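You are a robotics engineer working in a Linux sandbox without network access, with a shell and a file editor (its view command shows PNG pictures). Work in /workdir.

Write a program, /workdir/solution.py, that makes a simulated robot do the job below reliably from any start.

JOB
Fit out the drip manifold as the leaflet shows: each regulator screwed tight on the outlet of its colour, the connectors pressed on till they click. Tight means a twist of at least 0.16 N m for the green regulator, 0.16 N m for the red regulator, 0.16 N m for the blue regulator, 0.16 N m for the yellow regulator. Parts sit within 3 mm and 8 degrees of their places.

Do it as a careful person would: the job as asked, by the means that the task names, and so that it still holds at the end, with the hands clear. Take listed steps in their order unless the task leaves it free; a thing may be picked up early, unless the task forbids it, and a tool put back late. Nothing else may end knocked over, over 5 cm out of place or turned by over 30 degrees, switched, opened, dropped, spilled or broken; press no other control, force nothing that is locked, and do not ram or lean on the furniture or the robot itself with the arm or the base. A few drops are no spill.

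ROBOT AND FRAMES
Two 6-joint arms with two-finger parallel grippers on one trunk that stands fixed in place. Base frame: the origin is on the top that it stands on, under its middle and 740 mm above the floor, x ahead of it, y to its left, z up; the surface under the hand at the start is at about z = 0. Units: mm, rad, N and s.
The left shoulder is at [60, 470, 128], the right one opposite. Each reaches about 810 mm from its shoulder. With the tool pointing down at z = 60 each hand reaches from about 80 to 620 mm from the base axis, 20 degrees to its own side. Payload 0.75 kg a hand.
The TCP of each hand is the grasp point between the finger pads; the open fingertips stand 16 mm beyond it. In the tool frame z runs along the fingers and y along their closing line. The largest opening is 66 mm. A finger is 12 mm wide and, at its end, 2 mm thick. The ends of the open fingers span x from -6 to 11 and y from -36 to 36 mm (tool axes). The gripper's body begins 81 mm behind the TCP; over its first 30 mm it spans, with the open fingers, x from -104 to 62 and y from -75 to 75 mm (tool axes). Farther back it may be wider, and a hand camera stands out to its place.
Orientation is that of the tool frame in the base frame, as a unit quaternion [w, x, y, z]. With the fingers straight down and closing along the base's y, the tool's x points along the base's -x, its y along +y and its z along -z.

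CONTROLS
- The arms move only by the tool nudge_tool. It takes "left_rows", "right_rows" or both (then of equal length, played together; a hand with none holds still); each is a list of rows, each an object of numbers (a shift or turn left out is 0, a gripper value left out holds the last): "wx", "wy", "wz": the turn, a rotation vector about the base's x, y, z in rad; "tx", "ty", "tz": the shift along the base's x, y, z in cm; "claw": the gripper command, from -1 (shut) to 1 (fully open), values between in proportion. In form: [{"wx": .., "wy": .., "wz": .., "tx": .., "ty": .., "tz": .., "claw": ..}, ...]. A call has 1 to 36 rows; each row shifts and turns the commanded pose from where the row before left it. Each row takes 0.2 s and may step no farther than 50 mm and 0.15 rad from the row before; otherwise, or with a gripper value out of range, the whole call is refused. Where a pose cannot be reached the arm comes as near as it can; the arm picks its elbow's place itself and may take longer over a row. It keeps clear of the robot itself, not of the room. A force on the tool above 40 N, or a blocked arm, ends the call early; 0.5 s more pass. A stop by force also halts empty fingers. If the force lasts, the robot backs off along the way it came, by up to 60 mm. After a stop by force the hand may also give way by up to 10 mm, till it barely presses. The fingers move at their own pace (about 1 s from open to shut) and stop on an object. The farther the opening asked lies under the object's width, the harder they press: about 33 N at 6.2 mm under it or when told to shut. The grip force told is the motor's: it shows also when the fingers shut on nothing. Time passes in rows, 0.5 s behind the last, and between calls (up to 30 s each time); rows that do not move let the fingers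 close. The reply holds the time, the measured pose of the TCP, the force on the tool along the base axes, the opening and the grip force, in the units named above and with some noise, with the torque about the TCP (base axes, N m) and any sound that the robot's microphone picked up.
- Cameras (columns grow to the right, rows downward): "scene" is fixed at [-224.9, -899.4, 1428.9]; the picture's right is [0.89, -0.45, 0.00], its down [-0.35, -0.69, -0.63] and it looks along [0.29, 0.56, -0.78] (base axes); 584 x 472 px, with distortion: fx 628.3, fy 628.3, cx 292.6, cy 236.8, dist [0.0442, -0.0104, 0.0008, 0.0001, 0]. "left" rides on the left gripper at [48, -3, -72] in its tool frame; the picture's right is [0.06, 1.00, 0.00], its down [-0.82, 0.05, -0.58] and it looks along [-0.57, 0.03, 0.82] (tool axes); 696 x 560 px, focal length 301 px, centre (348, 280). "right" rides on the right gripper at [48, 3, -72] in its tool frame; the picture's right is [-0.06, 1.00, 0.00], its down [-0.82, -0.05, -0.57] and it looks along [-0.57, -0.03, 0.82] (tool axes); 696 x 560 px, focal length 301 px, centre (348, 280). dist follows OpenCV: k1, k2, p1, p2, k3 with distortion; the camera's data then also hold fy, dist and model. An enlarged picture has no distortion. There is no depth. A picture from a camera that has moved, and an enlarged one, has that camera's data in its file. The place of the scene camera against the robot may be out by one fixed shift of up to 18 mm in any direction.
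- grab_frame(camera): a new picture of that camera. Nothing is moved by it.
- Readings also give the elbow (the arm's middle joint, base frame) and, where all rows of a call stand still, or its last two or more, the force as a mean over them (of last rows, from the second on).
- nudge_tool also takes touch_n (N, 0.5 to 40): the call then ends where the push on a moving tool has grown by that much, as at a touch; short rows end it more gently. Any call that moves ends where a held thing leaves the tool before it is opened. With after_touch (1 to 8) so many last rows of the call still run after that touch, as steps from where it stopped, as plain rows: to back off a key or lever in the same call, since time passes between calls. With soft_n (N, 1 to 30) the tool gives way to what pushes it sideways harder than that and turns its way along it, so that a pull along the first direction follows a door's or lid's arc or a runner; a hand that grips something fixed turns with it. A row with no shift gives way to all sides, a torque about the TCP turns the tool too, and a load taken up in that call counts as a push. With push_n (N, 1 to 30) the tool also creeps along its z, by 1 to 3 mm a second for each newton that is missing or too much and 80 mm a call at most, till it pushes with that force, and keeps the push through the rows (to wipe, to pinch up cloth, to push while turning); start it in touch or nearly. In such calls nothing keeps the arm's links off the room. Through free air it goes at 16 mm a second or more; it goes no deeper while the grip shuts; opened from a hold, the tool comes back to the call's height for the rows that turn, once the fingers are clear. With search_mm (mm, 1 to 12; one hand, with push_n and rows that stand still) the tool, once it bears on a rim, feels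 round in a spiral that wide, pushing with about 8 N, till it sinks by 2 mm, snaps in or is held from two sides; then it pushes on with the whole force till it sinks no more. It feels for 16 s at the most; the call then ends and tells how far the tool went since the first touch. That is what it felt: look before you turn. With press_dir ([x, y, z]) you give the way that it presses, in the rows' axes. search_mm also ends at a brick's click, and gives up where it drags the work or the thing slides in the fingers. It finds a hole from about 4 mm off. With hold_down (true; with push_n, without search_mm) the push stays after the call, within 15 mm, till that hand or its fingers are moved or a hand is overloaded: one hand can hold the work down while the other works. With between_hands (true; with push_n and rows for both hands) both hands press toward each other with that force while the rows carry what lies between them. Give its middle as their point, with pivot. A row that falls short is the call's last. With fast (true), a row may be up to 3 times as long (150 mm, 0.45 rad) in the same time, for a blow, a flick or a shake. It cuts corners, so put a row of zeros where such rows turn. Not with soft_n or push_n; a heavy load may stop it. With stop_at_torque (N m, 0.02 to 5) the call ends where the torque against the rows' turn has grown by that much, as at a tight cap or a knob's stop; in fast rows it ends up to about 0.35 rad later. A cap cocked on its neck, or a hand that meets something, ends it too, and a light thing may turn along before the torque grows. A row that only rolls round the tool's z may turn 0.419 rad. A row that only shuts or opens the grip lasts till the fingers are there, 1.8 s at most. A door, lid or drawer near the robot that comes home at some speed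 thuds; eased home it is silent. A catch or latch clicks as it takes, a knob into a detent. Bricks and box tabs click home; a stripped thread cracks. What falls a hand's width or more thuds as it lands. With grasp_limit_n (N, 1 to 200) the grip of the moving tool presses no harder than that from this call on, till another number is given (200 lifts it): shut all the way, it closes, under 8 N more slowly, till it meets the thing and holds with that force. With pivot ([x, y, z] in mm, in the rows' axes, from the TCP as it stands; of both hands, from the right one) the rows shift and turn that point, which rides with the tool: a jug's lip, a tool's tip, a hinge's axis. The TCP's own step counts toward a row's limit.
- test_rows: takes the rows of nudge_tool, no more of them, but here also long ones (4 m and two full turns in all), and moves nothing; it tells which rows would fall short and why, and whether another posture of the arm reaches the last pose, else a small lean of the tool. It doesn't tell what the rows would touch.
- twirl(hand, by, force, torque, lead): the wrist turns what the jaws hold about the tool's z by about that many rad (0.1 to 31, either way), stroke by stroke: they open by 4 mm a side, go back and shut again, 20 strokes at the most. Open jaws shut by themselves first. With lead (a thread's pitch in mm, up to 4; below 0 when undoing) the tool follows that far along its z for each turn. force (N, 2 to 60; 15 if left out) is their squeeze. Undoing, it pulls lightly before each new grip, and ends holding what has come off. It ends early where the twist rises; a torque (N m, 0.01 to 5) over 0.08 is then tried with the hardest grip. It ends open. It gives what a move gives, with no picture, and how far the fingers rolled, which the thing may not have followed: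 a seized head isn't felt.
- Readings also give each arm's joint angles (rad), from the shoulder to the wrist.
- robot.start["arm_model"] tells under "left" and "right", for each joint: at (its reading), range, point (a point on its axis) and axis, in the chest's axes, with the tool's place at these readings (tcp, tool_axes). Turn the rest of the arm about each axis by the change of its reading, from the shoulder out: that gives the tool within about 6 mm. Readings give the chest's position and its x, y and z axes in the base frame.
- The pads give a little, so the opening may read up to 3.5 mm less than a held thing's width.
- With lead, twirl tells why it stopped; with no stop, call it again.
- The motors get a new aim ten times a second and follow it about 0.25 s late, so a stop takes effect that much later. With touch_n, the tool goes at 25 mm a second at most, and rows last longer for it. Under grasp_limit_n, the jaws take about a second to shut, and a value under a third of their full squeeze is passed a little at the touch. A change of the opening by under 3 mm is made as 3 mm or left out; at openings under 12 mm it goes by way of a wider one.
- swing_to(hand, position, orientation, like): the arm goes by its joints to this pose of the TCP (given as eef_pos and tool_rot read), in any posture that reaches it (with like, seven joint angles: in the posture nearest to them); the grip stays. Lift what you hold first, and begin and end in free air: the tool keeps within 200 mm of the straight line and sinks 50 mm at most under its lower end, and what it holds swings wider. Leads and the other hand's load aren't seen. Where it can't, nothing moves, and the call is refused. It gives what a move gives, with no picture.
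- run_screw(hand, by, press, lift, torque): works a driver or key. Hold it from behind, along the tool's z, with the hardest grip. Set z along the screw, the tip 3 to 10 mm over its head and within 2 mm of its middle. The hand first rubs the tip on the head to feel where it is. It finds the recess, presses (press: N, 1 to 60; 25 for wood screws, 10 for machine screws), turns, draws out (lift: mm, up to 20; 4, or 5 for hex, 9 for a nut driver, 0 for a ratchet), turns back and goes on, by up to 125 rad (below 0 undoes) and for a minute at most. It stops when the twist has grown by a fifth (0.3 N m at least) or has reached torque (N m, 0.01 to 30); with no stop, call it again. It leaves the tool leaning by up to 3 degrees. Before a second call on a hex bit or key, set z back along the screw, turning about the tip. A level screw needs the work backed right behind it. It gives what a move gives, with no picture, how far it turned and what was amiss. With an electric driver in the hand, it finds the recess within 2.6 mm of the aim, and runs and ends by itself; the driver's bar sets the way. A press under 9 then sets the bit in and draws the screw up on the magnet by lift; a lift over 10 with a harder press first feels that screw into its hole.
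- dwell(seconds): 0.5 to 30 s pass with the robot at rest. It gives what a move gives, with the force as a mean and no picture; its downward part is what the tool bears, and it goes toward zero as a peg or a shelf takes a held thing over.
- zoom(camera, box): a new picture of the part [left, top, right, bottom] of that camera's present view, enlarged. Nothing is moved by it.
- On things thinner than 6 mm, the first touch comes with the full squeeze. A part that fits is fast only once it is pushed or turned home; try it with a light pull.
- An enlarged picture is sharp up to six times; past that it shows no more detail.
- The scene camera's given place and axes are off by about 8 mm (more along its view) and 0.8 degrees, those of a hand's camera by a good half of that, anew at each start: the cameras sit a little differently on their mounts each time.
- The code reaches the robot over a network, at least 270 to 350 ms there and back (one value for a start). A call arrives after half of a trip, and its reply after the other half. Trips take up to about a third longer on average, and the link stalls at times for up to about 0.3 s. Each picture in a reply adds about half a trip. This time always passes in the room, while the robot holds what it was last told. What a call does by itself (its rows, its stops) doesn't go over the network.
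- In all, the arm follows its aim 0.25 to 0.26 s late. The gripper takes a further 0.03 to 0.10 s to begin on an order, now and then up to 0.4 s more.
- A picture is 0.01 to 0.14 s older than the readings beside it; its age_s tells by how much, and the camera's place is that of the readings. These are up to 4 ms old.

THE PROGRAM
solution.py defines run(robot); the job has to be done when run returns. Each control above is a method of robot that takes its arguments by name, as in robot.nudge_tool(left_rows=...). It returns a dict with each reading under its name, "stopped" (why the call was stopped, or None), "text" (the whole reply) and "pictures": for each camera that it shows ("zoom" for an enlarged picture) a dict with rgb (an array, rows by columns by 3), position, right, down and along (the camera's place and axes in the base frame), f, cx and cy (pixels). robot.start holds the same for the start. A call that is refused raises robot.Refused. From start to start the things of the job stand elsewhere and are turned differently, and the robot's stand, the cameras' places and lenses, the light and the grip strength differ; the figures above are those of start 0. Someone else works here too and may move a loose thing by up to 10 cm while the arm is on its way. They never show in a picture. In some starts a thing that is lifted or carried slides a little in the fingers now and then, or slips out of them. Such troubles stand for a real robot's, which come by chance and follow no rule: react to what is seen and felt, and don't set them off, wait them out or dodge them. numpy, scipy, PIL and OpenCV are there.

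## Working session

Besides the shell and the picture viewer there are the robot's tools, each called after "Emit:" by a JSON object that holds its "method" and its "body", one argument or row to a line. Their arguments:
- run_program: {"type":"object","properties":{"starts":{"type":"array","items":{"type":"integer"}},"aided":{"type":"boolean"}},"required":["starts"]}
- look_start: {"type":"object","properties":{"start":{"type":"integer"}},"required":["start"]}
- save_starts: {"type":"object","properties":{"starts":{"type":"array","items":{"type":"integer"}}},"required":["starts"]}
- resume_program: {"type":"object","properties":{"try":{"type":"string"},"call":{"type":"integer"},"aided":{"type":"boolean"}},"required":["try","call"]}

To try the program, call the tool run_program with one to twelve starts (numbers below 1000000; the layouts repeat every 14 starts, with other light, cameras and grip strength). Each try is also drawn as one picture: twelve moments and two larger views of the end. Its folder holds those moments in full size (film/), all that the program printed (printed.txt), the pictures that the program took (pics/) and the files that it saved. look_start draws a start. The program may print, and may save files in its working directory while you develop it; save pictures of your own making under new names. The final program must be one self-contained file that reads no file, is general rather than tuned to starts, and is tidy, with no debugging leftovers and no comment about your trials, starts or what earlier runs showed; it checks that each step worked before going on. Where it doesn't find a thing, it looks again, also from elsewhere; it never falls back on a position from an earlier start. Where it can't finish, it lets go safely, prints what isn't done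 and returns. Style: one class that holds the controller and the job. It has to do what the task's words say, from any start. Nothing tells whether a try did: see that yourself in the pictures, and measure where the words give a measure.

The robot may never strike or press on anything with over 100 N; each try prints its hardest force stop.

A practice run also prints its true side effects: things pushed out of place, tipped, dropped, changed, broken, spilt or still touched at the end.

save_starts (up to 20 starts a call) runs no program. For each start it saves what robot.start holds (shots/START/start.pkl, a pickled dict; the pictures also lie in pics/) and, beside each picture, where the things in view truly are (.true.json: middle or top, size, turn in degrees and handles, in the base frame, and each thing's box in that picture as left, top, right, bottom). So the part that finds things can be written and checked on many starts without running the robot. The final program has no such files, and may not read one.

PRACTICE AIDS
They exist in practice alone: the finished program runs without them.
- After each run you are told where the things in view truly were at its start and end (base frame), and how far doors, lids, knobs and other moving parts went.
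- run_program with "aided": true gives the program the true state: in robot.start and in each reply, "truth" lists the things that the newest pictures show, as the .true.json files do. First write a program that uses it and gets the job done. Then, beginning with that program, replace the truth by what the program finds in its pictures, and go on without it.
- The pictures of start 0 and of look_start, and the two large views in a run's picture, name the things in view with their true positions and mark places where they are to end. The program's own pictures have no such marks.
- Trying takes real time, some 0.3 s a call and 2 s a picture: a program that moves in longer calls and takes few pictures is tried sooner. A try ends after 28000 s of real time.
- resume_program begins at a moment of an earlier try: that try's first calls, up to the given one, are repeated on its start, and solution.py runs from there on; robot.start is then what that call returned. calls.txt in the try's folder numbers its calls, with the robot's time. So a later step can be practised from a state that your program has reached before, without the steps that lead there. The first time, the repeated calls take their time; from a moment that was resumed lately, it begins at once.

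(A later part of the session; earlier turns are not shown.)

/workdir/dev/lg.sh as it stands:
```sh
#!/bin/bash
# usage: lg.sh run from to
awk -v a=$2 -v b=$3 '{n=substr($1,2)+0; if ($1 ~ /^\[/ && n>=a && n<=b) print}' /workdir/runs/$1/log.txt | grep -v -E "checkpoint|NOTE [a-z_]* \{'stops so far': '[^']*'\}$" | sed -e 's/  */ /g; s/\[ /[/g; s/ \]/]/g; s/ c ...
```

Emit:
{"method": "run_program", "body": {
  "starts": [14,15,16,17,18,19,20,21,22,23]
}}

```text
start 14: the program ran to its end; ended at 2837 s after 1559 calls; force stops 0; side effects: none; picture: runs/013_start14/film.png
truly, at the start (base frame, mm): gauze strainer middle [230.0, 265.0, 25.0], turned -90.0 degrees; sealing collar middle [230.0, -220.0, 15.0], turned -90.0 degrees; gauze strainer middle [300.0, 265.0, 25.0], turned -90.0 degrees; sealing collar middle [300.0, -220.0, 15.0], turned -90.0 degrees; gauze strainer middle [370.0, 265.0, 25.0], turned -90.0 degrees; sealing collar middle [370.0, -220.0, 15.0], turned -90.0 degrees; gauze strainer middle [440.0, 265.0, 25.0], turned -90.0 degrees; sealing collar middle [440.0, -220.0, 15.0], turned -90.0 degrees; green regulator middle [370.0, 340.0, 44.0], turned -90.0 degrees; red regulator middle [230.0, 340.0, 44.0], turned -90.0 degrees; blue regulator middle [440.0, 340.0, 44.0], turned -90.0 degrees; yellow regulator middle [300.0, 340.0, 44.0], turned -90.0 degrees; hose connector middle [230.0, -285.0, 38.0], turned -90.0 degrees; hose connector middle [300.0, -285.0, 38.0], turned -90.0 degrees; hose connector middle [370.0, -285.0, 38.0], turned -90.0 degrees; hose connector middle [440.0, -285.0, 38.0], turned -90.0 degrees
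truly, at the end (base frame, mm): gauze strainer middle [268.0, 108.0, 85.0], turned -49.0 degrees; sealing collar middle [268.0, 108.0, 97.0], turned -37.0 degrees; green regulator middle [138.0, -13.0, 35.0], turned 133.0 degrees; red regulator middle [259.0, 29.0, 113.0], turned 73.0 degrees; blue regulator middle [250.0, -50.0, 113.0], turned 89.0 degrees; yellow regulator middle [241.0, -130.0, 114.0], turned 34.0 degrees; hose connector middle [229.0, -286.0, 38.0], turned -90.0 degrees; hose connector middle [138.0, -143.0, 29.0], turned -78.0 degrees; hose connector middle [369.0, -286.0, 38.0], turned -90.0 degrees; hose connector middle [439.0, -286.0, 38.0], turned -90.0 degrees; jar of marmalade middle [610.0, -450.0, 170.0], turned 170.0 degrees; manifold board middle [339.0, 49.0, 5.0], turned -90.0 degrees; drip manifold middle [247.0, -10.0, 50.0], turned -96.0 degrees
Not done: the yellow outlet, from its regulator on: the part for it isn't to be found.
Not done: the green outlet, from its regulator on: the regulator doesn't go onto its outlet.
Not done: the blue outlet, from its connector on: the fingers don't get down to the connector.
Not done: the red outlet, from its connector on: the fingers don't get down to the connector.
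fitted 10

start 15: the program ran to its end; ended at 1760 s after 1048 calls; force stops 0; side effects: none; picture: runs/013_start15/film.png
truly, at the start (base frame, mm): gauze strainer middle [230.0, 265.0, 25.0], turned -90.0 degrees; sealing collar middle [230.0, -220.0, 15.0], turned -90.0 degrees; gauze strainer middle [300.0, 265.0, 25.0], turned -90.0 degrees; sealing collar middle [300.0, -220.0, 15.0], turned -90.0 degrees; gauze strainer middle [370.0, 265.0, 25.0], turned -90.0 degrees; sealing collar middle [370.0, -220.0, 15.0], turned -90.0 degrees; gauze strainer middle [440.0, 265.0, 25.0], turned -90.0 degrees; sealing collar middle [440.0, -220.0, 15.0], turned -90.0 degrees; green regulator middle [370.0, 340.0, 44.0], turned -90.0 degrees; red regulator middle [230.0, 340.0, 44.0], turned -90.0 degrees; blue regulator middle [440.0, 340.0, 44.0], turned -90.0 degrees; yellow regulator middle [300.0, 340.0, 44.0], turned -90.0 degrees; hose connector middle [230.0, -285.0, 38.0], turned -90.0 degrees; hose connector middle [300.0, -285.0, 38.0], turned -90.0 degrees; hose connector middle [370.0, -285.0, 38.0], turned -90.0 degrees; hose connector middle [440.0, -285.0, 38.0], turned -90.0 degrees
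truly, at the end (base frame, mm): green regulator middle [281.0, 141.0, 113.0], turned 95.0 degrees; red regulator middle [281.0, 61.0, 113.0], turned 80.0 degrees; blue regulator middle [281.0, -19.0, 113.0], turned 50.0 degrees; yellow regulator middle [281.0, -99.0, 113.0], turned 79.0 degrees; hose connector middle [281.0, 61.0, 157.0], turned -89.0 degrees; hose connector middle [281.0, -20.0, 157.0], turned -90.0 degrees; hose connector middle [281.0, -99.0, 157.0], turned -90.0 degrees; hose connector middle [281.0, 141.0, 157.0], turned -89.0 degrees; jar of marmalade middle [610.0, -450.0, 170.0], turned 170.0 degrees; drip manifold middle [273.0, 21.0, 50.0], turned -90.0 degrees; manifold board middle [340.0, 50.0, 5.0], turned -90.0 degrees
fitted 16

start 16: the program ran to its end; ended at 1508 s after 876 calls; force stops 0; side effects: none; picture: runs/013_start16/film.png
truly, at the start (base frame, mm): gauze strainer middle [230.0, 265.0, 25.0], turned -90.0 degrees; sealing collar middle [230.0, -220.0, 15.0], turned -90.0 degrees; gauze strainer middle [300.0, 265.0, 25.0], turned -90.0 degrees; sealing collar middle [300.0, -220.0, 15.0], turned -90.0 degrees; gauze strainer middle [370.0, 265.0, 25.0], turned -90.0 degrees; sealing collar middle [370.0, -220.0, 15.0], turned -90.0 degrees; gauze strainer middle [440.0, 265.0, 25.0], turned -90.0 degrees; sealing collar middle [440.0, -220.0, 15.0], turned -90.0 degrees; green regulator middle [370.0, 340.0, 44.0], turned -90.0 degrees; red regulator middle [230.0, 340.0, 44.0], turned -90.0 degrees; blue regulator middle [440.0, 340.0, 44.0], turned -90.0 degrees; yellow regulator middle [300.0, 340.0, 44.0], turned -90.0 degrees; hose connector middle [230.0, -285.0, 38.0], turned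 -90.0 degrees; hose connector middle [300.0, -285.0, 38.0], turned -90.0 degrees; hose connector middle [370.0, -285.0, 38.0], turned -90.0 degrees; hose connector middle [440.0, -285.0, 38.0], turned -90.0 degrees
truly, at the end (base frame, mm): green regulator middle [279.0, 140.0, 113.0], turned 79.0 degrees; red regulator middle [280.0, 60.0, 113.0], turned 80.0 degrees; blue regulator middle [280.0, -20.0, 113.0], turned 80.0 degrees; yellow regulator middle [280.0, -100.0, 113.0], turned 30.0 degrees; hose connector middle [85.0, 13.0, 29.0], turned -71.0 degrees; hose connector middle [280.0, -20.0, 157.0], turned -89.0 degrees; hose connector middle [280.0, -100.0, 157.0], turned -90.0 degrees; hose connector middle [440.0, -285.0, 38.0], turned -90.0 degrees; jar of marmalade middle [610.0, -450.0, 170.0], turned 170.0 degrees; drip manifold middle [272.0, 20.0, 50.0], turned -90.0 degrees; manifold board middle [340.0, 50.0, 5.0], turned -90.0 degrees
Not done: the red outlet, from its connector on: the hands can't get at the connector.
Not done: the green outlet, from its connector on: the hands can't get at the connector.
fitted 14

start 17: the program ran to its end; ended at 1618 s after 959 calls; force stops 0; side effects: none; picture: runs/013_start17/film.png
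truly, at the start (base frame, mm): gauze strainer middle [230.0, 265.0, 25.0], turned -90.0 degrees; sealing collar middle [230.0, -220.0, 15.0], turned -90.0 degrees; gauze strainer middle [300.0, 265.0, 25.0], turned -90.0 degrees; sealing collar middle [300.0, -220.0, 15.0], turned -90.0 degrees; gauze strainer middle [370.0, 265.0, 25.0], turned -90.0 degrees; sealing collar middle [370.0, -220.0, 15.0], turned -90.0 degrees; gauze strainer middle [440.0, 265.0, 25.0], turned -90.0 degrees; sealing collar middle [440.0, -220.0, 15.0], turned -90.0 degrees; green regulator middle [370.0, 340.0, 44.0], turned -90.0 degrees; red regulator middle [230.0, 340.0, 44.0], turned -90.0 degrees; blue regulator middle [440.0, 340.0, 44.0], turned -90.0 degrees; yellow regulator middle [300.0, 340.0, 44.0], turned -90.0 degrees; hose connector middle [230.0, -285.0, 38.0], turned -90.0 degrees; hose connector middle [300.0, -285.0, 38.0], turned -90.0 degrees; hose connector middle [370.0, -285.0, 38.0], turned -90.0 degrees; hose connector middle [440.0, -285.0, 38.0], turned -90.0 degrees
truly, at the end (base frame, mm): green regulator middle [280.0, 141.0, 113.0], turned 78.0 degrees; red regulator middle [280.0, 61.0, 113.0], turned 80.0 degrees; blue regulator middle [281.0, -19.0, 113.0], turned 80.0 degrees; yellow regulator middle [281.0, -99.0, 113.0], turned 94.0 degrees; hose connector middle [280.0, 62.0, 157.0], turned -90.0 degrees; hose connector middle [281.0, -18.0, 157.0], turned -99.0 degrees; hose connector middle [281.0, -99.0, 157.0], turned -90.0 degrees; hose connector middle [280.0, 141.0, 157.0], turned -104.0 degrees; jar of marmalade middle [610.0, -450.0, 170.0], turned 170.0 degrees; drip manifold middle [273.0, 21.0, 50.0], turned -90.0 degrees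; manifold board middle [340.0, 50.0, 5.0], turned -90.0 degrees
fitted 16

start 18: the program ran to its end; ended at 2043 s after 1180 calls; force stops 0; side effects: none; picture: runs/013_start18/film.png
truly, at the start (base frame, mm): gauze strainer middle [230.0, 215.0, 25.0], turned -90.0 degrees; sealing collar middle [230.0, -270.0, 15.0], turned -90.0 degrees; gauze strainer middle [300.0, 215.0, 25.0], turned -90.0 degrees; sealing collar middle [300.0, -270.0, 15.0], turned -90.0 degrees; gauze strainer middle [370.0, 215.0, 25.0], turned -90.0 degrees; sealing collar middle [370.0, -270.0, 15.0], turned -90.0 degrees; gauze strainer middle [440.0, 215.0, 25.0], turned -90.0 degrees; sealing collar middle [440.0, -270.0, 15.0], turned -90.0 degrees; green regulator middle [370.0, 290.0, 44.0], turned -90.0 degrees; red regulator middle [230.0, 290.0, 44.0], turned -90.0 degrees; blue regulator middle [440.0, 290.0, 44.0], turned -90.0 degrees; yellow regulator middle [300.0, 290.0, 44.0], turned -90.0 degrees; hose connector middle [230.0, -335.0, 38.0], turned -90.0 degrees; hose connector middle [300.0, -335.0, 38.0], turned -90.0 degrees; hose connector middle [370.0, -335.0, 38.0], turned -90.0 degrees; hose connector middle [440.0, -335.0, 38.0], turned -90.0 degrees
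truly, at the end (base frame, mm): green regulator middle [281.0, 91.0, 113.0], turned 62.0 degrees; red regulator middle [281.0, 11.0, 113.0], turned 95.0 degrees; blue regulator middle [282.0, -69.0, 113.0], turned 84.0 degrees; yellow regulator middle [282.0, -149.0, 113.0], turned 61.0 degrees; hose connector middle [282.0, -69.0, 157.0], turned -89.0 degrees; hose connector middle [281.0, 11.0, 157.0], turned -90.0 degrees; hose connector middle [282.0, -150.0, 157.0], turned -77.0 degrees; hose connector middle [440.0, -335.0, 38.0], turned -90.0 degrees; jar of marmalade middle [610.0, -500.0, 170.0], turned 170.0 degrees; drip manifold middle [274.0, -29.0, 50.0], turned -90.0 degrees; manifold board middle [340.0, 0.0, 5.0], turned -90.0 degrees
Not done: the green outlet, from its connector on: the fingers don't hold the connector.
fitted 15

start 19: the program ran to its end; ended at 1673 s after 948 calls; force stops 0; side effects: none; picture: runs/013_start19/film.png
truly, at the start (base frame, mm): gauze strainer middle [230.0, 265.0, 25.0], turned -90.0 degrees; sealing collar middle [230.0, -220.0, 15.0], turned -90.0 degrees; gauze strainer middle [300.0, 265.0, 25.0], turned -90.0 degrees; sealing collar middle [300.0, -220.0, 15.0], turned -90.0 degrees; gauze strainer middle [370.0, 265.0, 25.0], turned -90.0 degrees; sealing collar middle [370.0, -220.0, 15.0], turned -90.0 degrees; gauze strainer middle [440.0, 265.0, 25.0], turned -90.0 degrees; sealing collar middle [440.0, -220.0, 15.0], turned -90.0 degrees; green regulator middle [370.0, 340.0, 44.0], turned -90.0 degrees; red regulator middle [230.0, 340.0, 44.0], turned -90.0 degrees; blue regulator middle [440.0, 340.0, 44.0], turned -90.0 degrees; yellow regulator middle [300.0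, 340.0, 44.0], turned -90.0 degrees; hose connector middle [230.0, -285.0, 38.0], turned -90.0 degrees; hose connector middle [300.0, -285.0, 38.0], turned -90.0 degrees; hose connector middle [370.0, -285.0, 38.0], turned -90.0 degrees; hose connector middle [440.0, -285.0, 38.0], turned -90.0 degrees
truly, at the end (base frame, mm): green regulator middle [280.0, 141.0, 113.0], turned 71.0 degrees; red regulator middle [280.0, 61.0, 113.0], turned 94.0 degrees; blue regulator middle [280.0, -19.0, 113.0], turned 80.0 degrees; yellow regulator middle [280.0, -99.0, 113.0], turned 34.0 degrees; hose connector middle [280.0, 62.0, 157.0], turned -91.0 degrees; hose connector middle [280.0, -19.0, 157.0], turned -90.0 degrees; hose connector middle [280.0, -99.0, 157.0], turned -90.0 degrees; hose connector middle [280.0, 142.0, 157.0], turned -90.0 degrees; jar of marmalade middle [610.0, -450.0, 170.0], turned 170.0 degrees; drip manifold middle [273.0, 21.0, 50.0], turned -90.0 degrees; manifold board middle [340.0, 50.0, 5.0], turned -90.0 degrees
fitted 16

start 20: the program ran to its end; ended at 1600 s after 939 calls; force stops 1, the hardest at 40 N; side effects: none; picture: runs/013_start20/film.png
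truly, at the start (base frame, mm): gauze strainer middle [230.0, 265.0, 25.0], turned -90.0 degrees; sealing collar middle [230.0, -220.0, 15.0], turned -90.0 degrees; gauze strainer middle [300.0, 265.0, 25.0], turned -90.0 degrees; sealing collar middle [300.0, -220.0, 15.0], turned -90.0 degrees; gauze strainer middle [370.0, 265.0, 25.0], turned -90.0 degrees; sealing collar middle [370.0, -220.0, 15.0], turned -90.0 degrees; gauze strainer middle [440.0, 265.0, 25.0], turned -90.0 degrees; sealing collar middle [440.0, -220.0, 15.0], turned -90.0 degrees; green regulator middle [370.0, 340.0, 44.0], turned -90.0 degrees; red regulator middle [230.0, 340.0, 44.0], turned -90.0 degrees; blue regulator middle [440.0, 340.0, 44.0], turned -90.0 degrees; yellow regulator middle [300.0, 340.0, 44.0], turned -90.0 degrees; hose connector middle [230.0, -285.0, 38.0], turned -90.0 degrees; hose connector middle [300.0, -285.0, 38.0], turned -90.0 degrees; hose connector middle [370.0, -285.0, 38.0], turned -90.0 degrees; hose connector middle [440.0, -285.0, 38.0], turned -90.0 degrees
truly, at the end (base frame, mm): green regulator middle [281.0, 140.0, 113.0], turned 79.0 degrees; red regulator middle [281.0, 60.0, 113.0], turned 79.0 degrees; blue regulator middle [281.0, -20.0, 113.0], turned 95.0 degrees; yellow regulator middle [281.0, -100.0, 113.0], turned 14.0 degrees; hose connector middle [226.0, 377.0, 38.0], turned -89.0 degrees; hose connector middle [281.0, -21.0, 157.0], turned -90.0 degrees; hose connector middle [282.0, 140.0, 157.0], turned -90.0 degrees; jar of marmalade middle [610.0, -450.0, 170.0], turned 170.0 degrees; drip manifold middle [274.0, 20.0, 50.0], turned -90.0 degrees; manifold board middle [340.0, 50.0, 5.0], turned -90.0 degrees
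fitted 16

start 21: the program ran to its end; ended at 1627 s after 984 calls; force stops 0; side effects: none; picture: runs/013_start21/film.png
truly, at the start (base frame, mm): gauze strainer middle [230.0, 215.0, 25.0], turned -90.0 degrees; sealing collar middle [230.0, -270.0, 15.0], turned -90.0 degrees; gauze strainer middle [300.0, 215.0, 25.0], turned -90.0 degrees; sealing collar middle [300.0, -270.0, 15.0], turned -90.0 degrees; gauze strainer middle [370.0, 215.0, 25.0], turned -90.0 degrees; sealing collar middle [370.0, -270.0, 15.0], turned -90.0 degrees; gauze strainer middle [440.0, 215.0, 25.0], turned -90.0 degrees; sealing collar middle [440.0, -270.0, 15.0], turned -90.0 degrees; green regulator middle [370.0, 290.0, 44.0], turned -90.0 degrees; red regulator middle [230.0, 290.0, 44.0], turned -90.0 degrees; blue regulator middle [440.0, 290.0, 44.0], turned -90.0 degrees; yellow regulator middle [300.0, 290.0, 44.0], turned -90.0 degrees; hose connector middle [230.0, -335.0, 38.0], turned -90.0 degrees; hose connector middle [300.0, -335.0, 38.0], turned -90.0 degrees; hose connector middle [370.0, -335.0, 38.0], turned -90.0 degrees; hose connector middle [440.0, -335.0, 38.0], turned -90.0 degrees
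truly, at the end (base frame, mm): green regulator middle [279.0, 93.0, 113.0], turned 80.0 degrees; red regulator middle [279.0, 13.0, 113.0], turned 80.0 degrees; blue regulator middle [280.0, -67.0, 113.0], turned 80.0 degrees; yellow regulator middle [281.0, -147.0, 113.0], turned 79.0 degrees; hose connector middle [281.0, -67.0, 157.0], turned -89.0 degrees; hose connector middle [279.0, 13.0, 157.0], turned -100.0 degrees; hose connector middle [279.0, 93.0, 157.0], turned -91.0 degrees; hose connector middle [281.0, -147.0, 157.0], turned -104.0 degrees; jar of marmalade middle [610.0, -500.0, 170.0], turned 170.0 degrees; drip manifold middle [272.0, -27.0, 50.0], turned -90.0 degrees; manifold board middle [340.0, 0.0, 5.0], turned -90.0 degrees
fitted 16

start 22: the program ran to its end; ended at 1710 s after 1006 calls; force stops 0; side effects: none; picture: runs/013_start22/film.png
truly, at the start (base frame, mm): gauze strainer middle [230.0, 215.0, 25.0], turned -90.0 degrees; sealing collar middle [230.0, -270.0, 15.0], turned -90.0 degrees; gauze strainer middle [300.0, 215.0, 25.0], turned -90.0 degrees; sealing collar middle [300.0, -270.0, 15.0], turned -90.0 degrees; gauze strainer middle [370.0, 215.0, 25.0], turned -90.0 degrees; sealing collar middle [370.0, -270.0, 15.0], turned -90.0 degrees; gauze strainer middle [440.0, 215.0, 25.0], turned -90.0 degrees; sealing collar middle [440.0, -270.0, 15.0], turned -90.0 degrees; green regulator middle [370.0, 290.0, 44.0], turned -90.0 degrees; red regulator middle [230.0, 290.0, 44.0], turned -90.0 degrees; blue regulator middle [440.0, 290.0, 44.0], turned -90.0 degrees; yellow regulator middle [300.0, 290.0, 44.0], turned -90.0 degrees; hose connector middle [230.0, -335.0, 38.0],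 turned -90.0 degrees; hose connector middle [300.0, -335.0, 38.0], turned -90.0 degrees; hose connector middle [370.0, -335.0, 38.0], turned -90.0 degrees; hose connector middle [440.0, -335.0, 38.0], turned -90.0 degrees
truly, at the end (base frame, mm): green regulator middle [281.0, 93.0, 113.0], turned 36.0 degrees; red regulator middle [281.0, 13.0, 113.0], turned 80.0 degrees; blue regulator middle [281.0, -67.0, 113.0], turned 84.0 degrees; yellow regulator middle [282.0, -147.0, 113.0], turned 96.0 degrees; hose connector middle [281.0, -68.0, 157.0], turned -89.0 degrees; hose connector middle [281.0, 13.0, 157.0], turned -91.0 degrees; hose connector middle [281.0, 93.0, 157.0], turned -90.0 degrees; hose connector middle [282.0, -148.0, 157.0], turned -89.0 degrees; jar of marmalade middle [610.0, -500.0, 170.0], turned 170.0 degrees; drip manifold middle [274.0, -27.0, 50.0], turned -90.0 degrees; manifold board middle [340.0, 1.0, 5.0], turned -90.0 degrees
fitted 16

start 23: the program ran to its end; ended at 1731 s after 971 calls; force stops 0; side effects: none; picture: runs/013_start23/film.png
truly, at the start (base frame, mm): gauze strainer middle [230.0, 215.0, 25.0], turned -90.0 degrees; sealing collar middle [230.0, -270.0, 15.0], turned -90.0 degrees; gauze strainer middle [300.0, 215.0, 25.0], turned -90.0 degrees; sealing collar middle [300.0, -270.0, 15.0], turned -90.0 degrees; gauze strainer middle [370.0, 215.0, 25.0], turned -90.0 degrees; sealing collar middle [370.0, -270.0, 15.0], turned -90.0 degrees; gauze strainer middle [440.0, 215.0, 25.0], turned -90.0 degrees; sealing collar middle [440.0, -270.0, 15.0], turned -90.0 degrees; green regulator middle [370.0, 290.0, 44.0], turned -90.0 degrees; red regulator middle [230.0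, 290.0, 44.0], turned -90.0 degrees; blue regulator middle [440.0, 290.0, 44.0], turned -90.0 degrees; yellow regulator middle [300.0, 290.0, 44.0], turned -90.0 degrees; hose connector middle [230.0, -335.0, 38.0], turned -90.0 degrees; hose connector middle [300.0, -335.0, 38.0], turned -90.0 degrees; hose connector middle [370.0, -335.0, 38.0], turned -90.0 degrees; hose connector middle [440.0, -335.0, 38.0], turned -90.0 degrees
truly, at the end (base frame, mm): green regulator middle [283.0, 90.0, 113.0], turned 78.0 degrees; red regulator middle [283.0, 10.0, 113.0], turned 72.0 degrees; blue regulator middle [283.0, -70.0, 113.0], turned 50.0 degrees; yellow regulator middle [283.0, -150.0, 113.0], turned 79.0 degrees; hose connector middle [283.0, -70.0, 157.0], turned -90.0 degrees; hose connector middle [284.0, 10.0, 157.0], turned -91.0 degrees; hose connector middle [284.0, 89.0, 157.0], turned -89.0 degrees; hose connector middle [283.0, -150.0, 157.0], turned -90.0 degrees; jar of marmalade middle [610.0, -500.0, 170.0], turned 170.0 degrees; drip manifold middle [275.0, -30.0, 50.0], turned -90.0 degrees; manifold board middle [340.0, 0.0, 5.0], turned -90.0 degrees
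fitted 16
```

```bash
cd /workdir; for s in 14 15 16 17 18 19 20 21 22 23; do echo "== $s"; grep -E "MISHAP|SEARCH|SET DOWN" runs/013_start$s/log.txt | cut -c1-110 | awk '{printf "%s | ", $0} END {print ""}' | sed -e 's/  */ /g' | cut -c1-2500; done
```

```text
== 14
[58 76] SEARCH collar red [0. 0. 0.] | [133 186] SET DOWN left slant 0.00 | [137 194] MISHAP the strainer has tipped in the fingers | [139 200] SET DOWN left slant 0.50 | [151 218] MISHAP the strainer isn't where it was | [157 228] SEARCH strainer white [141.52 31.14 0. ] | [188 281] SET DOWN right slant 1.59 | [216 329] SET DOWN right slant 1.59 | [253 394] SET DOWN right slant 0.97 | [371 573] SET DOWN right slant 0.00 | [465 712] SET DOWN right slant 0.01 | [678 1159] SET DOWN left slant 0.01 | [944 1853] MISHAP the regulator doesn't sit on its outlet | [961 1880] MISHAP stopped in row 6 (right hand): the held thing left the tool | [964 1885] SEARCH regulator yellow [ 260.35 -105.63 142.47] | [1009 1962] MISHAP the part for it isn't to be found | [1010 1965] SEARCH regulator yellow [275.84 -88.28 84. ] | [1051 2026] MISHAP the part for it isn't to be found | [1052 2029] MISHAP the part for it isn't to be found | [1053 2032] MISHAP the part for it isn't to be found | [1054 2034] MISHAP the part for it isn't to be found | [1055 2036] MISHAP the part for it isn't to be found | [1056 2039] MISHAP the part for it isn't to be found | [1081 2076] MISHAP the regulator doesn't go onto its outlet | [1094 2093] MISHAP the regulator doesn't go onto its outlet | [1097 2099] SET DOWN left slant 0.05 | [1127 2146] MISHAP stopped in row 12 (left hand): the held thing left the tool | [1129 2150] SEARCH regulator green [141.64 -0.53 175.58] | [1154 2192] SET DOWN left slant 1.63 | [1184 2238] SET DOWN left slant 1.00 | [1185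 2242] MISHAP stopped in row 9 (left hand): the held thing left the tool | [1188 2248] SEARCH regulator green [145.68 229.84 126.1 ] | [1205 2275] SET DOWN left slant 0.98 | [1245 2340] MISHAP the regulator doesn't go onto its outlet | [1258 2358] MISHAP the regulator doesn't go onto its outlet | [1260 2362] SET DOWN left slant 0.04 | [1304 2430] MISHAP the connector doesn't click | [1310 2439] MISHAP the connector has tipped in the fingers | [1311 2443] SET DOWN right slant 0.25 | [1337 2481] MISHAP the fingers don't get down to the connector | [1352 2505] MISHAP the fingers don't get down to the connector | [1365 2525] MISHAP the fingers don't get down to the connector | [1378 2545] MISHAP the fingers don't get down to the connector | [1391 2565] MISHAP the fingers don't get down to the connector | [1405 2586] MISHAP the fingers don't get down to the connector | [1419 2608] MISHAP the fingers don't get down to the connector | [1434 2634] MISHAP the 
== 15
[46 50] SEARCH collar red [0. 0. 0.] | [130 174] SET DOWN left slant 0.01 | [233 323] MISHAP the collar doesn't go onto its outlet | [264 368] SET DOWN right slant 0.01 | [350 494] SET DOWN right slant 0.00 | [410 583] SET DOWN left slant 0.00 | [593 978] SET DOWN left slant 0.01 | [783 1382] MISHAP the connector doesn't go onto its outlet | [817 1430] SET DOWN right slant 0.00 | [866 1500] MISHAP the connector doesn't go onto its outlet | [880 1518] MISHAP the connector doesn't go onto its outlet | [882 1521] SET DOWN left slant 0.01 | [980 1660] SET DOWN right slant 0.00 | [1025 1728] MISHAP the connector doesn't go onto its outlet | 
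== 16
[53 61] SEARCH strainer white [0. 0. 0.] | [136 178] SET DOWN left slant 0.00 | [259 354] SET DOWN right slant 0.00 | [353 492] SET DOWN right slant 0.00 | [354 494] MISHAP stopped in row 9 (right hand): the held thing left the tool | [357 500] SEARCH collar red [ 433.02 -221.67 105.97] | [378 530] SET DOWN right slant 0.01 | [599 978] SET DOWN left slant 0.01 | [816 1419] SET DOWN right slant 0.00 | 
== 17
[121 153] SET DOWN left slant 0.00 | [242 329] SET DOWN right slant 0.01 | [331 461] SET DOWN right slant 0.00 | [394 555] SET DOWN left slant 0.00 | [579 945] SET DOWN left slant 0.00 | [778 1350] MISHAP the connector doesn't go onto its outlet | [811 1398] SET DOWN right slant 0.01 | [908 1539] SET DOWN right slant 0.01 | 
== 18
[59 72] SEARCH collar red [0. 0. 0.] | [136 187] SET DOWN left slant 0.00 | [226 318] SET DOWN left slant 0.01 | [339 488] SET DOWN right slant 0.00 | [504 791] SET DOWN left slant 0.00 | [684 1177] SET DOWN left slant 0.01 | [787 1393] SET DOWN right slant 0.01 | [877 1530] SET DOWN right slant 0.01 | [879 1536] MISHAP stopped in row 7 (right hand): the held thing left the tool | [881 1540] SEARCH connector dark [ 252.04 -173.88 188.36] | [900 1572] MISHAP the fingers don't hold the connector | [903 1578] SEARCH connector dark [ 266.76 -138.14 119.03] | [919 1604] MISHAP the fingers don't hold the connector | [922 1610] SEARCH connector dark [ 266.71 -139.32 118.57] | [943 1644] MISHAP the fingers don't hold the connector | [946 1650] SEARCH connector dark [ 261.89 -134.88 123.1 ] | [969 1687] MISHAP the fingers don't hold the connector | [972 1693] SEARCH connector dark [ 265.02 -142.12 128.77] | [991 1726] MISHAP the fingers don't hold the connector | [994 1732] SEARCH connector dark [ 268.16 -139.14 119.2 ] | [1011 1758] MISHAP the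 fingers don't hold the connector | [1014 1764] SEARCH connector dark [ 267.79 -140.16 118.19] | [1034 1798] MISHAP the fingers don't hold the connector | [1037 1803] SEARCH connector dark [ 262.61 -135.62 122.93] | [1057 1836] MISHAP the fingers don't hold the connector | [1060 1842] SEARCH connector dark [ 269.17 -139.37 119.5 ] | [1077 1868] MISHAP the fingers don't hold the connector | [1081 1876] SEARCH connector dark [ 268.38 -140.37 118.83] | [1102 1909] MISHAP the fingers don't hold the connector | [1105 1915] SEARCH connector dark [ 266.02 -137.07 122.45] | [1115 1932] MISHAP the connector isn't where it was | [1116 1935] SEARCH connector dark [ 270.45 -138.98 120.55] | [1129 1958] MISHAP the connector isn't where it was | [1130 1960] SEARCH connector dark [ 265.16 -141.08 125.73] | 
== 19
[48 59] SEARCH connector dark [0. 0. 0.] | [155 236] SET DOWN left slant 0.00 | [279 418] SET DOWN right slant 0.01 | [364 547] SET DOWN right slant 0.01 | [580 985] SET DOWN left slant 0.00 | [795 1441] SET DOWN right slant 0.01 | [896 1591] SET DOWN right slant 0.00 | 
== 20
[46 53] SEARCH collar red [0. 0. 0.] | [131 180] SET DOWN left slant 0.00 | [258 362] SET DOWN right slant 0.01 | [347 494] SET DOWN right slant 0.00 | [560 920] SET DOWN left slant 0.01 | [787 1372] SET DOWN right slant 0.00 | [885 1516] SET DOWN right slant 0.00 | 
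== 21
[58 63] SEARCH strainer white [0. 0. 0.] | [108 135] SET DOWN left slant 0.00 | [205 267] SET DOWN left slant 0.01 | [322 436] SET DOWN right slant 0.00 | [493 739] SET DOWN left slant 0.00 | [682 1130] SET DOWN left slant 0.00 | [787 1344] SET DOWN right slant 0.00 | [889 1490] SET DOWN right slant 0.00 | 
== 22
[53 62] SEARCH strainer white [0. 0. 0.] | [68 87] SEARCH collar red [0. 0. 0.] | [148 210] SET DOWN left slant 0.00 | [239 338] SET DOWN left slant 0.01 | [351 505] SET DOWN right slant 0.00 | [522 812] SET DOWN left slant 0.01 | [702 1198] SET DOWN left slant 0.00 | [806 1418] SET DOWN right slant 0.00 | [909 1566] SET DOWN right slant 0.00 | [983 1679] MISHAP the connector doesn't go onto its outlet | 
== 23
[57 71] SEARCH strainer white [0. 0. 0.] | [106 146] SET DOWN left slant 0.00 | [201 287] SET DOWN left slant 0.00 | [317 470] SET DOWN right slant 0.01 | [492 801] SET DOWN left slant 0.00 | [680 1217] SET DOWN left slant 0.00 | [784 1437] SET DOWN right slant 0.01 | [883 1591] SET DOWN right slant 0.00 | 
```

View /workdir/runs/013_start14/film.png

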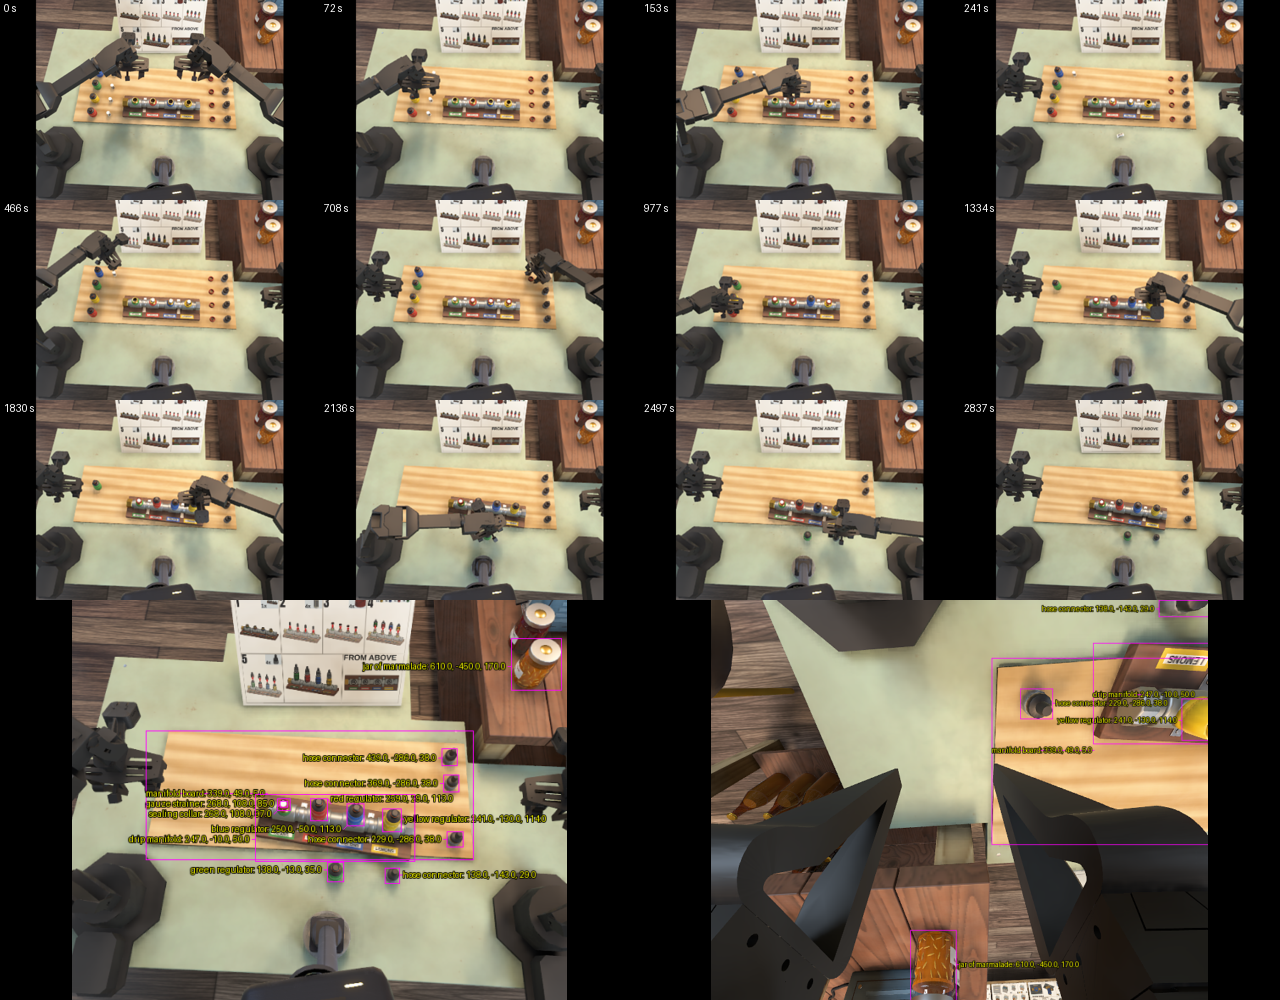

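```bash
cd /workdir; dev/lg.sh 013_start14 720 830 175 | grep -v -E "^\S+ \S+ (grip)" | sed -e "s/{'stop_at_torque': /{/" | head -120
```

```text
[720 1222] glide r [-0.68 0.75 -3.5] -> [-0.98 0.23 -3.25] [-0.44 0.34 0.08] F [-0.5, -0.3, 0.0] 
[721 1224] glide r [-0.98 0.23 -3.4] -> [0.1 0.56 -0.58] [-0.09 0.02 -0.25] F [-0.5, -1.3, -0.3] 
[722 1225] glide r [0.1 0.56 -5.] -> [-0.52 -0.18 -1.63] [0.14 -0.1 -0.23] F [-0.1, 0.9, 1.5] 
[723 1226] glide r [-0.52 -0.18 -5.] -> [0.13 0.98 1.05] [0.14 -0.1 -0.06] F [0.2, -0.1, 1.8] 
[724 1228] glide r [0.13 0.98 -5.] -> [-0.16 0.04 -0.87] [-0.2 0.1 0.44] F [0.6, 1.6, 1.8] 
[725 1229] glide r [-0.16 0.04 -5.] -> [0.84 -1.05 0.19] [-0.2 0.1 0.24] F [-0.2, 0.1, 1.7] 
[726 1230] glide r [0.84 -1.05 -5.] -> [1.29 -0.33 -0.75] [-0.08 -0.09 -0.3] F [-0.3, 0.0, 0.7] 
[727 1232] glide r [1.29 -0.33 -4.19] -> [0.38 -0.75 -1.55] [-0.07 0.02 -0.28] F [-1.1, -0.7, 4.7] 
[728 1233] glide r [0.38 -0.75 -1.55] -> [0.39 -0.83 -1.59] [-0.08 0.13 -0.28] F [-1.1, 1.0, 11.5] 
[728 1233] lowered 1.088653523561085 [0.28 -0.89 -16.09]
[729 1234] NOTE {} stopped in row 3 (right hand): the force on the tool changed by as much as was asked; the 
[729 1234] nudge r {'touch_n': 3} roll 1.01>1.01 moved [-0.04 -0.04 -0.08] tilt [0.71 0.39] F [-0.4, -0.5, -2.5] T 0.0 gap 32.3
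[731 1241] nudge r {} roll 1.01>-2.19 moved [1.13 0.15 -0.3] tilt [0.11 -0.42] F [0.5, 0.5, -0.2] T 0.02 gap 48.3
[732 1241] fit right reg0.11 man0.31 man0.13 fin0.97
[732 1241] try regulator yellow 0.75 [276.63 -85.78 84.91]
[732 1241] stroke [4.84 6.41 1.58] 0.75 miss [-6.8 2.29 -0.9] [0.24 -0.19]
[733 1243] glide r [-6.61 2.14 0.] -> [-2.26 -0.14 0.33] [0.18 0.3 -0.22] F [0.7, 0.8, 0.6] 
[734 1244] glide r [-2.26 -0.14 0.] -> [-0.49 -0.35 1.45] [0.3 0.15 0.13] F [2.6, 2.3, 0.8] 
[736 1249] NOTE {} stopped in row 5 (right hand): the torque grew by the amount asked; the commanded pose is 
[736 1249] nudge r {0.1} roll -2.17>-1.57 moved [-0.31 3.18 0.26] tilt [0.15 0.45] F [0.4, -0.3, 0.6] T -0.05 gap 32.7
[738 1259] nudge r {0.25} roll -1.57>-0.58 moved [4.37 1.66 -0.05] tilt [1.18 0.56] F [5.1, 5.6, 0.4] T 0.05 gap 32.3
[740 1264] nudge r {} roll -0.58>-2.21 moved [-1.82 0.73 -1.22] tilt [-0.46 0.35] F [0.1, -0.2, -0.9] T -0.01 gap 48.3
[741 1264] fit right reg0.10 man0.34 man0.17 fin1.00
[741 1264] try regulator yellow 0.82 [275.21 -87.13 84.66]
[741 1264] stroke [6.33 6.16 1.97] 0.82 miss [-0.28 -5.52 2.89] [-0.46 0.35]
[742 1266] glide r [-0.66 -5.23 0.] -> [0.47 -1.33 3.32] [0.35 -0.65 0.01] F [2.1, 6.1, -0.1] 
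[743 1267] glide r [0.47 -1.33 6.21] -> [-0.69 0.9 2.42] [0.43 -0.08 -0.02] F [1.7, 2.2, -2.0] 
[744 1268] glide r [-0.69 0.9 0.] -> [-1.28 0.51 -1.93] [-0.04 0.11 0.32] F [3.0, 4.9, 0.0] 
[745 1270] glide r [-1.28 0.51 0.] -> [-0.74 0.32 -0.08] [-0.16 0.1 0.2] F [2.8, 3.8, -0.4] 
[747 1280] nudge r {0.1} roll -2.21>1.79 moved [2.97 -3.19 2.23] tilt [0.31 -1.5] F [1.4, -1.5, -3.4] T 0.08 gap 32.7
[749 1288] nudge r {} roll 1.80>-2.19 moved [-1.72 2.45 -2.49] tilt [0.4 0.29] F [1.7, 2.8, 0.7] T -0.02 gap 47.9
[750 1288] fit right reg0.06 man0.21 man0.14 fin0.99
[750 1288] try regulator yellow 0.64 [273.68 -88.45 84.01]
[750 1288] stroke [8.11 5.51 3.34] 0.64 miss [-0.42 -2.71 -0.26] [0.4 0.3]
[751 1290] glide r [-0.09 -2.46 0.] -> [-0.9 -0.26 0.13] [-0.28 0.11 -0.57] F [2.7, 5.2, -0.7] 
[753 1301] nudge r {0.1} roll -2.21>1.79 moved [2.7 0.6 2.62] tilt [0.03 -1.] F [3.2, 5.5, -3.6] T 0.07 gap 33.1
[755 1309] nudge r {} roll 1.79>-2.19 moved [-2.46 0.24 -2.39] tilt [-0.03 -0.07] F [1.0, 3.1, -0.1] T -0.01 gap 47.9
[756 1309] fit right col0.42 reg0.08 man0.22 man0.15 fin0.99
[756 1309] try regulator yellow 0.65 [273.56 -88.5 82.25]
[756 1309] stroke [5.65 3.75 3.58] 0.65 miss [-1.12 -0.1 -2.38] [0.04 0.01]
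[758 1321] nudge r {0.1} roll -2.20>1.79 moved [1.95 -0.08 1.83] tilt [-0.03 -0.89] F [1.8, 0.4, -2.2] T 0.04 gap 33.1
[760 1329] nudge r {} roll 1.80>-2.20 moved [-0.86 2.22 -2.87] tilt [-0.06 0.] F [1.5, 1.8, -1.7] T 0.01 gap 47.9
[761 1329] fit right reg0.12 man0.28 man0.12 fin0.98
[761 1329] try regulator yellow 0.69 [272.7 -89.01 80.7]
[761 1329] stroke [6.56 2.2 3.53] 0.69 miss [-1.66 -0.76 -4.01] [-0.07 0.]
[762 1331] glide r [-1.71 -0.76 -4.01] -> [-1.29 0.23 -1.43] [0. -0.04 -0.09] F [2.5, 4.5, 0.9] 
[763 1332] glide r [-1.29 0.23 0.] -> [-1. 0.62 0.63] [0. -0.04 -0.08] F [3.2, 3.6, 0.5] 
[765 1342] nudge r {0.1} roll -2.20>1.80 moved [2.13 0.09 1.81] tilt [0.23 -0.76] F [4.0, 2.1, -2.6] T 0.06 gap 33.1
[767 1350] nudge r {} roll 1.81>-2.20 moved [-0.51 1.71 -3.28] tilt [0.03 0.12] F [0.1, 0.7, -1.4] T 0.03 gap 47.9
[768 1350] fit right col0.29 reg0.12 man0.30 man0.13 fin0.98
[768 1350] try regulator yellow 0.68 [271.35 -90.02 79.52]
[768 1350] stroke [8.04 1.02 3.11] 0.68 miss [-0.86 -0.86 -0.74] [0.03 0.12]
[769 1352] glide r [-0.84 -0.77 0.] -> [-0.96 -0.59 -0.32] [-0.12 0.04 0.01] F [1.0, 3.3, -0.2] 
[770 1352] glide r [-0.96 -0.59 0.] -> [-0.86 -0.42 -0.1] [-0.12 0.04 0.] F [2.5, 4.7, 0.3] 
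[772 1365] nudge r {0.1} roll -2.20>1.80 moved [1.48 0.08 2.4] tilt [0.33 -1.17] F [3.6, 2.8, -7.9] T 0.05 gap 33.1
[774 1372] nudge r {} roll 1.80>-2.19 moved [-1.95 1.16 -2.6] tilt [-0.09 -0.] F [1.8, 2.8, -0.5] T 0.0 gap 47.9
[775 1372] fit right col0.25 reg0.10 man0.23 man0.05 fin0.99
[775 1372] try regulator yellow 0.77 [269.97 -90.89 78.7]
[775 1372] stroke [9.55 0.2 3.37] 0.77 miss [0.64 -0.92 -1.75] [-0.09 -0.01]
[777 1378] NOTE {} stopped in row 8 (right hand): the torque grew by the amount asked; the commanded pose is 
[777 1378] nudge r {0.1} roll -2.20>-1.23 moved [1.24 3.21 -0.14] tilt [1.03 0.35] F [-0.4, 0.9, 0.9] T -0.13 gap 32.7
[779 1382] NOTE {} stopped in row 5 (right hand): the torque grew by the amount asked; the commanded pose is 
[779 1382] nudge r {0.25} roll -1.23>-1.15 moved [0.2 0.2 0.02] tilt [1.09 0.32] F [0.7, 1.8, 0.4] T -0.01 gap 32.3
[781 1384] fit right col0.36 reg0.06 man0.36 man0.15 man0.18 fin0.98
[781 1384] try regulator yellow 0.40 [269.96 -90.89 78.7]
[781 1384] try regulator yellow 0.28 [278.94 -87.61 78.5]
[781 1384] try regulator yellow 0.13 [278.94 -87.61 91.25]
[781 1384] try regulator yellow 0.22 [278.94 -87.61 84.87]
[781 1384] try regulator yellow 0.11 [278.94 -87.61 97.62]
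[783 1392] nudge r {} roll -1.16>2.19 moved [-1.95 -0.01 0.3] tilt [-0.19 -1.69] F [0.2, -1.2, 0.5] T 0.02 gap 48.3
[784 1392] fit right col0.06 con0.86 con0.94 con0.95 man0.05 fin0.95
[784 1392] try regulator yellow 0.79 [270.91 -92.65 79.54]
[784 1392] stroke [9.54 1.04 1.83] 0.79 miss [1.93 -3.72 -2.11] [0.1 -1.64]
[785 1394] glide r [2.01 -5.07 0.02] -> [-2.01 -1.66 5.43] [0.62 -0.36 0.46] F [3.3, 5.3, 0.4] 
[786 1395] glide r [-2.01 -1.66 0.] -> [-0.36 1.09 -0.79] [-0.12 -0.01 0.32] F [3.5, 4.5, 0.5] 
[790 1412] nudge r {} roll -2.24>2.21 moved [-1.29 -2.08 4.66] tilt [0.24 0.87] F [-2.2, -3.7, -1.0] T 0.04 gap 47.9
[791 1412] fit right col0.06 con0.86 con0.92 con0.94 man0.10 fin0.97
[791 1412] try regulator yellow 0.82 [270.73 -93.33 80.39]
[791 1412] stroke [10.08 1.89 1.85] 0.82 miss [0.86 1.56 -1.98] [0.23 0.86]
[792 1414] glide r [1.06 2.26 0.01] -> [-0.79 0.29 0.19] [-0.26 0.07 0.53] F [-1.7, -3.8, -1.5] 
[796 1431] nudge r {} roll -2.18>2.19 moved [-1.2 -0.86 -0.83] tilt [0.13 0.26] F [-2.6, -4.0, -0.6] T 0.03 gap 48.3
[797 1431] fit right col0.09 con0.87 con0.92 con0.96 man0.19 fin0.97
[797 1431] try regulator yellow 0.83 [270.84 -93.78 81.56]
[797 1431] stroke [10.25 3.06 1.27] 0.83 miss [-0.01 -1.62 -1.01] [0.07 0.25]
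[798 1433] glide r [0.05 -1.42 0.] -> [0.15 -1.17 -0.16] [-0.06 -0.06 0.16] F [-1.5, -2.6, -1.1] 
[799 1434] glide r [0.15 -1.17 0.] -> [-0.56 -0.73 0.13] [-0.06 -0.06 0.25] F [-1.2, -2.0, -0.1] 
[803 1450] nudge r {} roll -2.21>2.20 moved [0.17 -2.73 -1.33] tilt [0.15 -0.23] F [-1.0, -3.1, -0.6] T 0.02 gap 48.3
[804 1450] fit right col0.14 con0.89 con0.91 con0.95 man0.09 fin0.96
[804 1450] try regulator yellow 0.80 [270.9 -94.21 82.95]
[804 1450] stroke [10.47 4.45 1.12] 0.80 miss [-1. 1.08 0.83] [0.11 -0.2]
[805 1452] glide r [-0.91 0.92 0.] -> [-1.25 0.89 -0.23] [0.13 0. 0.41] F [-1.6, -2.9, -1.2] 
[806 1453] glide r [-1.25 0.89 0.] -> [-0.91 0.39 -0.01] [0.1 0.15 0.42] F [-0.2, -1.2, 0.9] 
[810 1470] nudge r {} roll -2.20>2.20 moved [-1.71 -0.94 -0.53] tilt [-0.13 0.09] F [-2.2, -3.9, -1.6] T -0.01 gap 48.3
[811 1470] fit right col0.01 con0.88 con0.91 con0.95 man0.09 fin0.97
[811 1470] try regulator yellow 0.83 [270.8 -94.56 84.21]
[811 1470] stroke [10.77 5.71 0.89] 0.83 miss [1.78 -1.46 1.7] [-0.17 0.11]
[812 1472] glide r [1.64 -1.37 0.] -> [0.36 -0.84 -0.09] [-0.11 -0.16 0.16] F [-2.7, -3.7, -0.9] 
[816 1489] nudge r {} roll -2.21>2.20 moved [0.03 -2.07 -1.02] tilt [0.08 0.08] F [-1.3, -1.2, 1.0] T 0.02 gap 48.3
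[817 1489] fit right col0.16 con0.89 con0.93 con0.95 man0.26 fin0.96
[817 1489] try regulator yellow 0.84 [270.79 -94.95 85.48]
[817 1489] stroke [11.03 6.99 0.91] 0.84 miss [-0.31 -0.7 3.12] [0.08 0.11]
[822 1501] fit right col0.12 reg0.04 man0.18 man0.07 fin0.96
[822 1501] try regulator yellow 0.79 [268.33 -94.45 85.42]
[822 1501] stroke [12.75 6.92 1.45] 0.79 miss [-4.03 0.58 3.17] [-0.02 1.55]
[823 1503] glide r [-4.04 1.84 0.02] -> [-1.34 2. -0.57] [-0.41 -0.04 -0.18] F [-2.4, -3.7, -1.0] 
[824 1504] glide r [-1.34 2. 0.] -> [0.51 -0.23 -0.17] [0.26 0.38 -0.21] F [-2.4, -4.3, -1.1] 
[826 1515] nudge r {0.1} roll -2.17>1.83 moved [6.62 -2.42 -0.21] tilt [1.07 -2.07] F [0.7, -2.5, 1.6] T 0.06 gap 33.1
[828 1523] nudge r {} roll 1.83>-2.21 moved [-1.92 0.36 -5.97] tilt [-0.08 -0.97] F [-1.0, 0.8, -1.9] T 0.02 gap 47.9
[829 1523] fit right col0.16 man0.19 man0.10 fin0.99
[829 1523] try regulator yellow 0.86 [266.88 -94.81 83.73]
[829 1523] stroke [14.18 5.23 1.62] 0.86 miss [-0.14 -1.38 6.59] [-0.05 -0.98]
[830 1525] glide r [-0.18 -2.19 6.6] -> [-0.55 -1.48 2.23] [0.52 -0.06 -0.03] F [2.5, 2.9, -1.4] 
```

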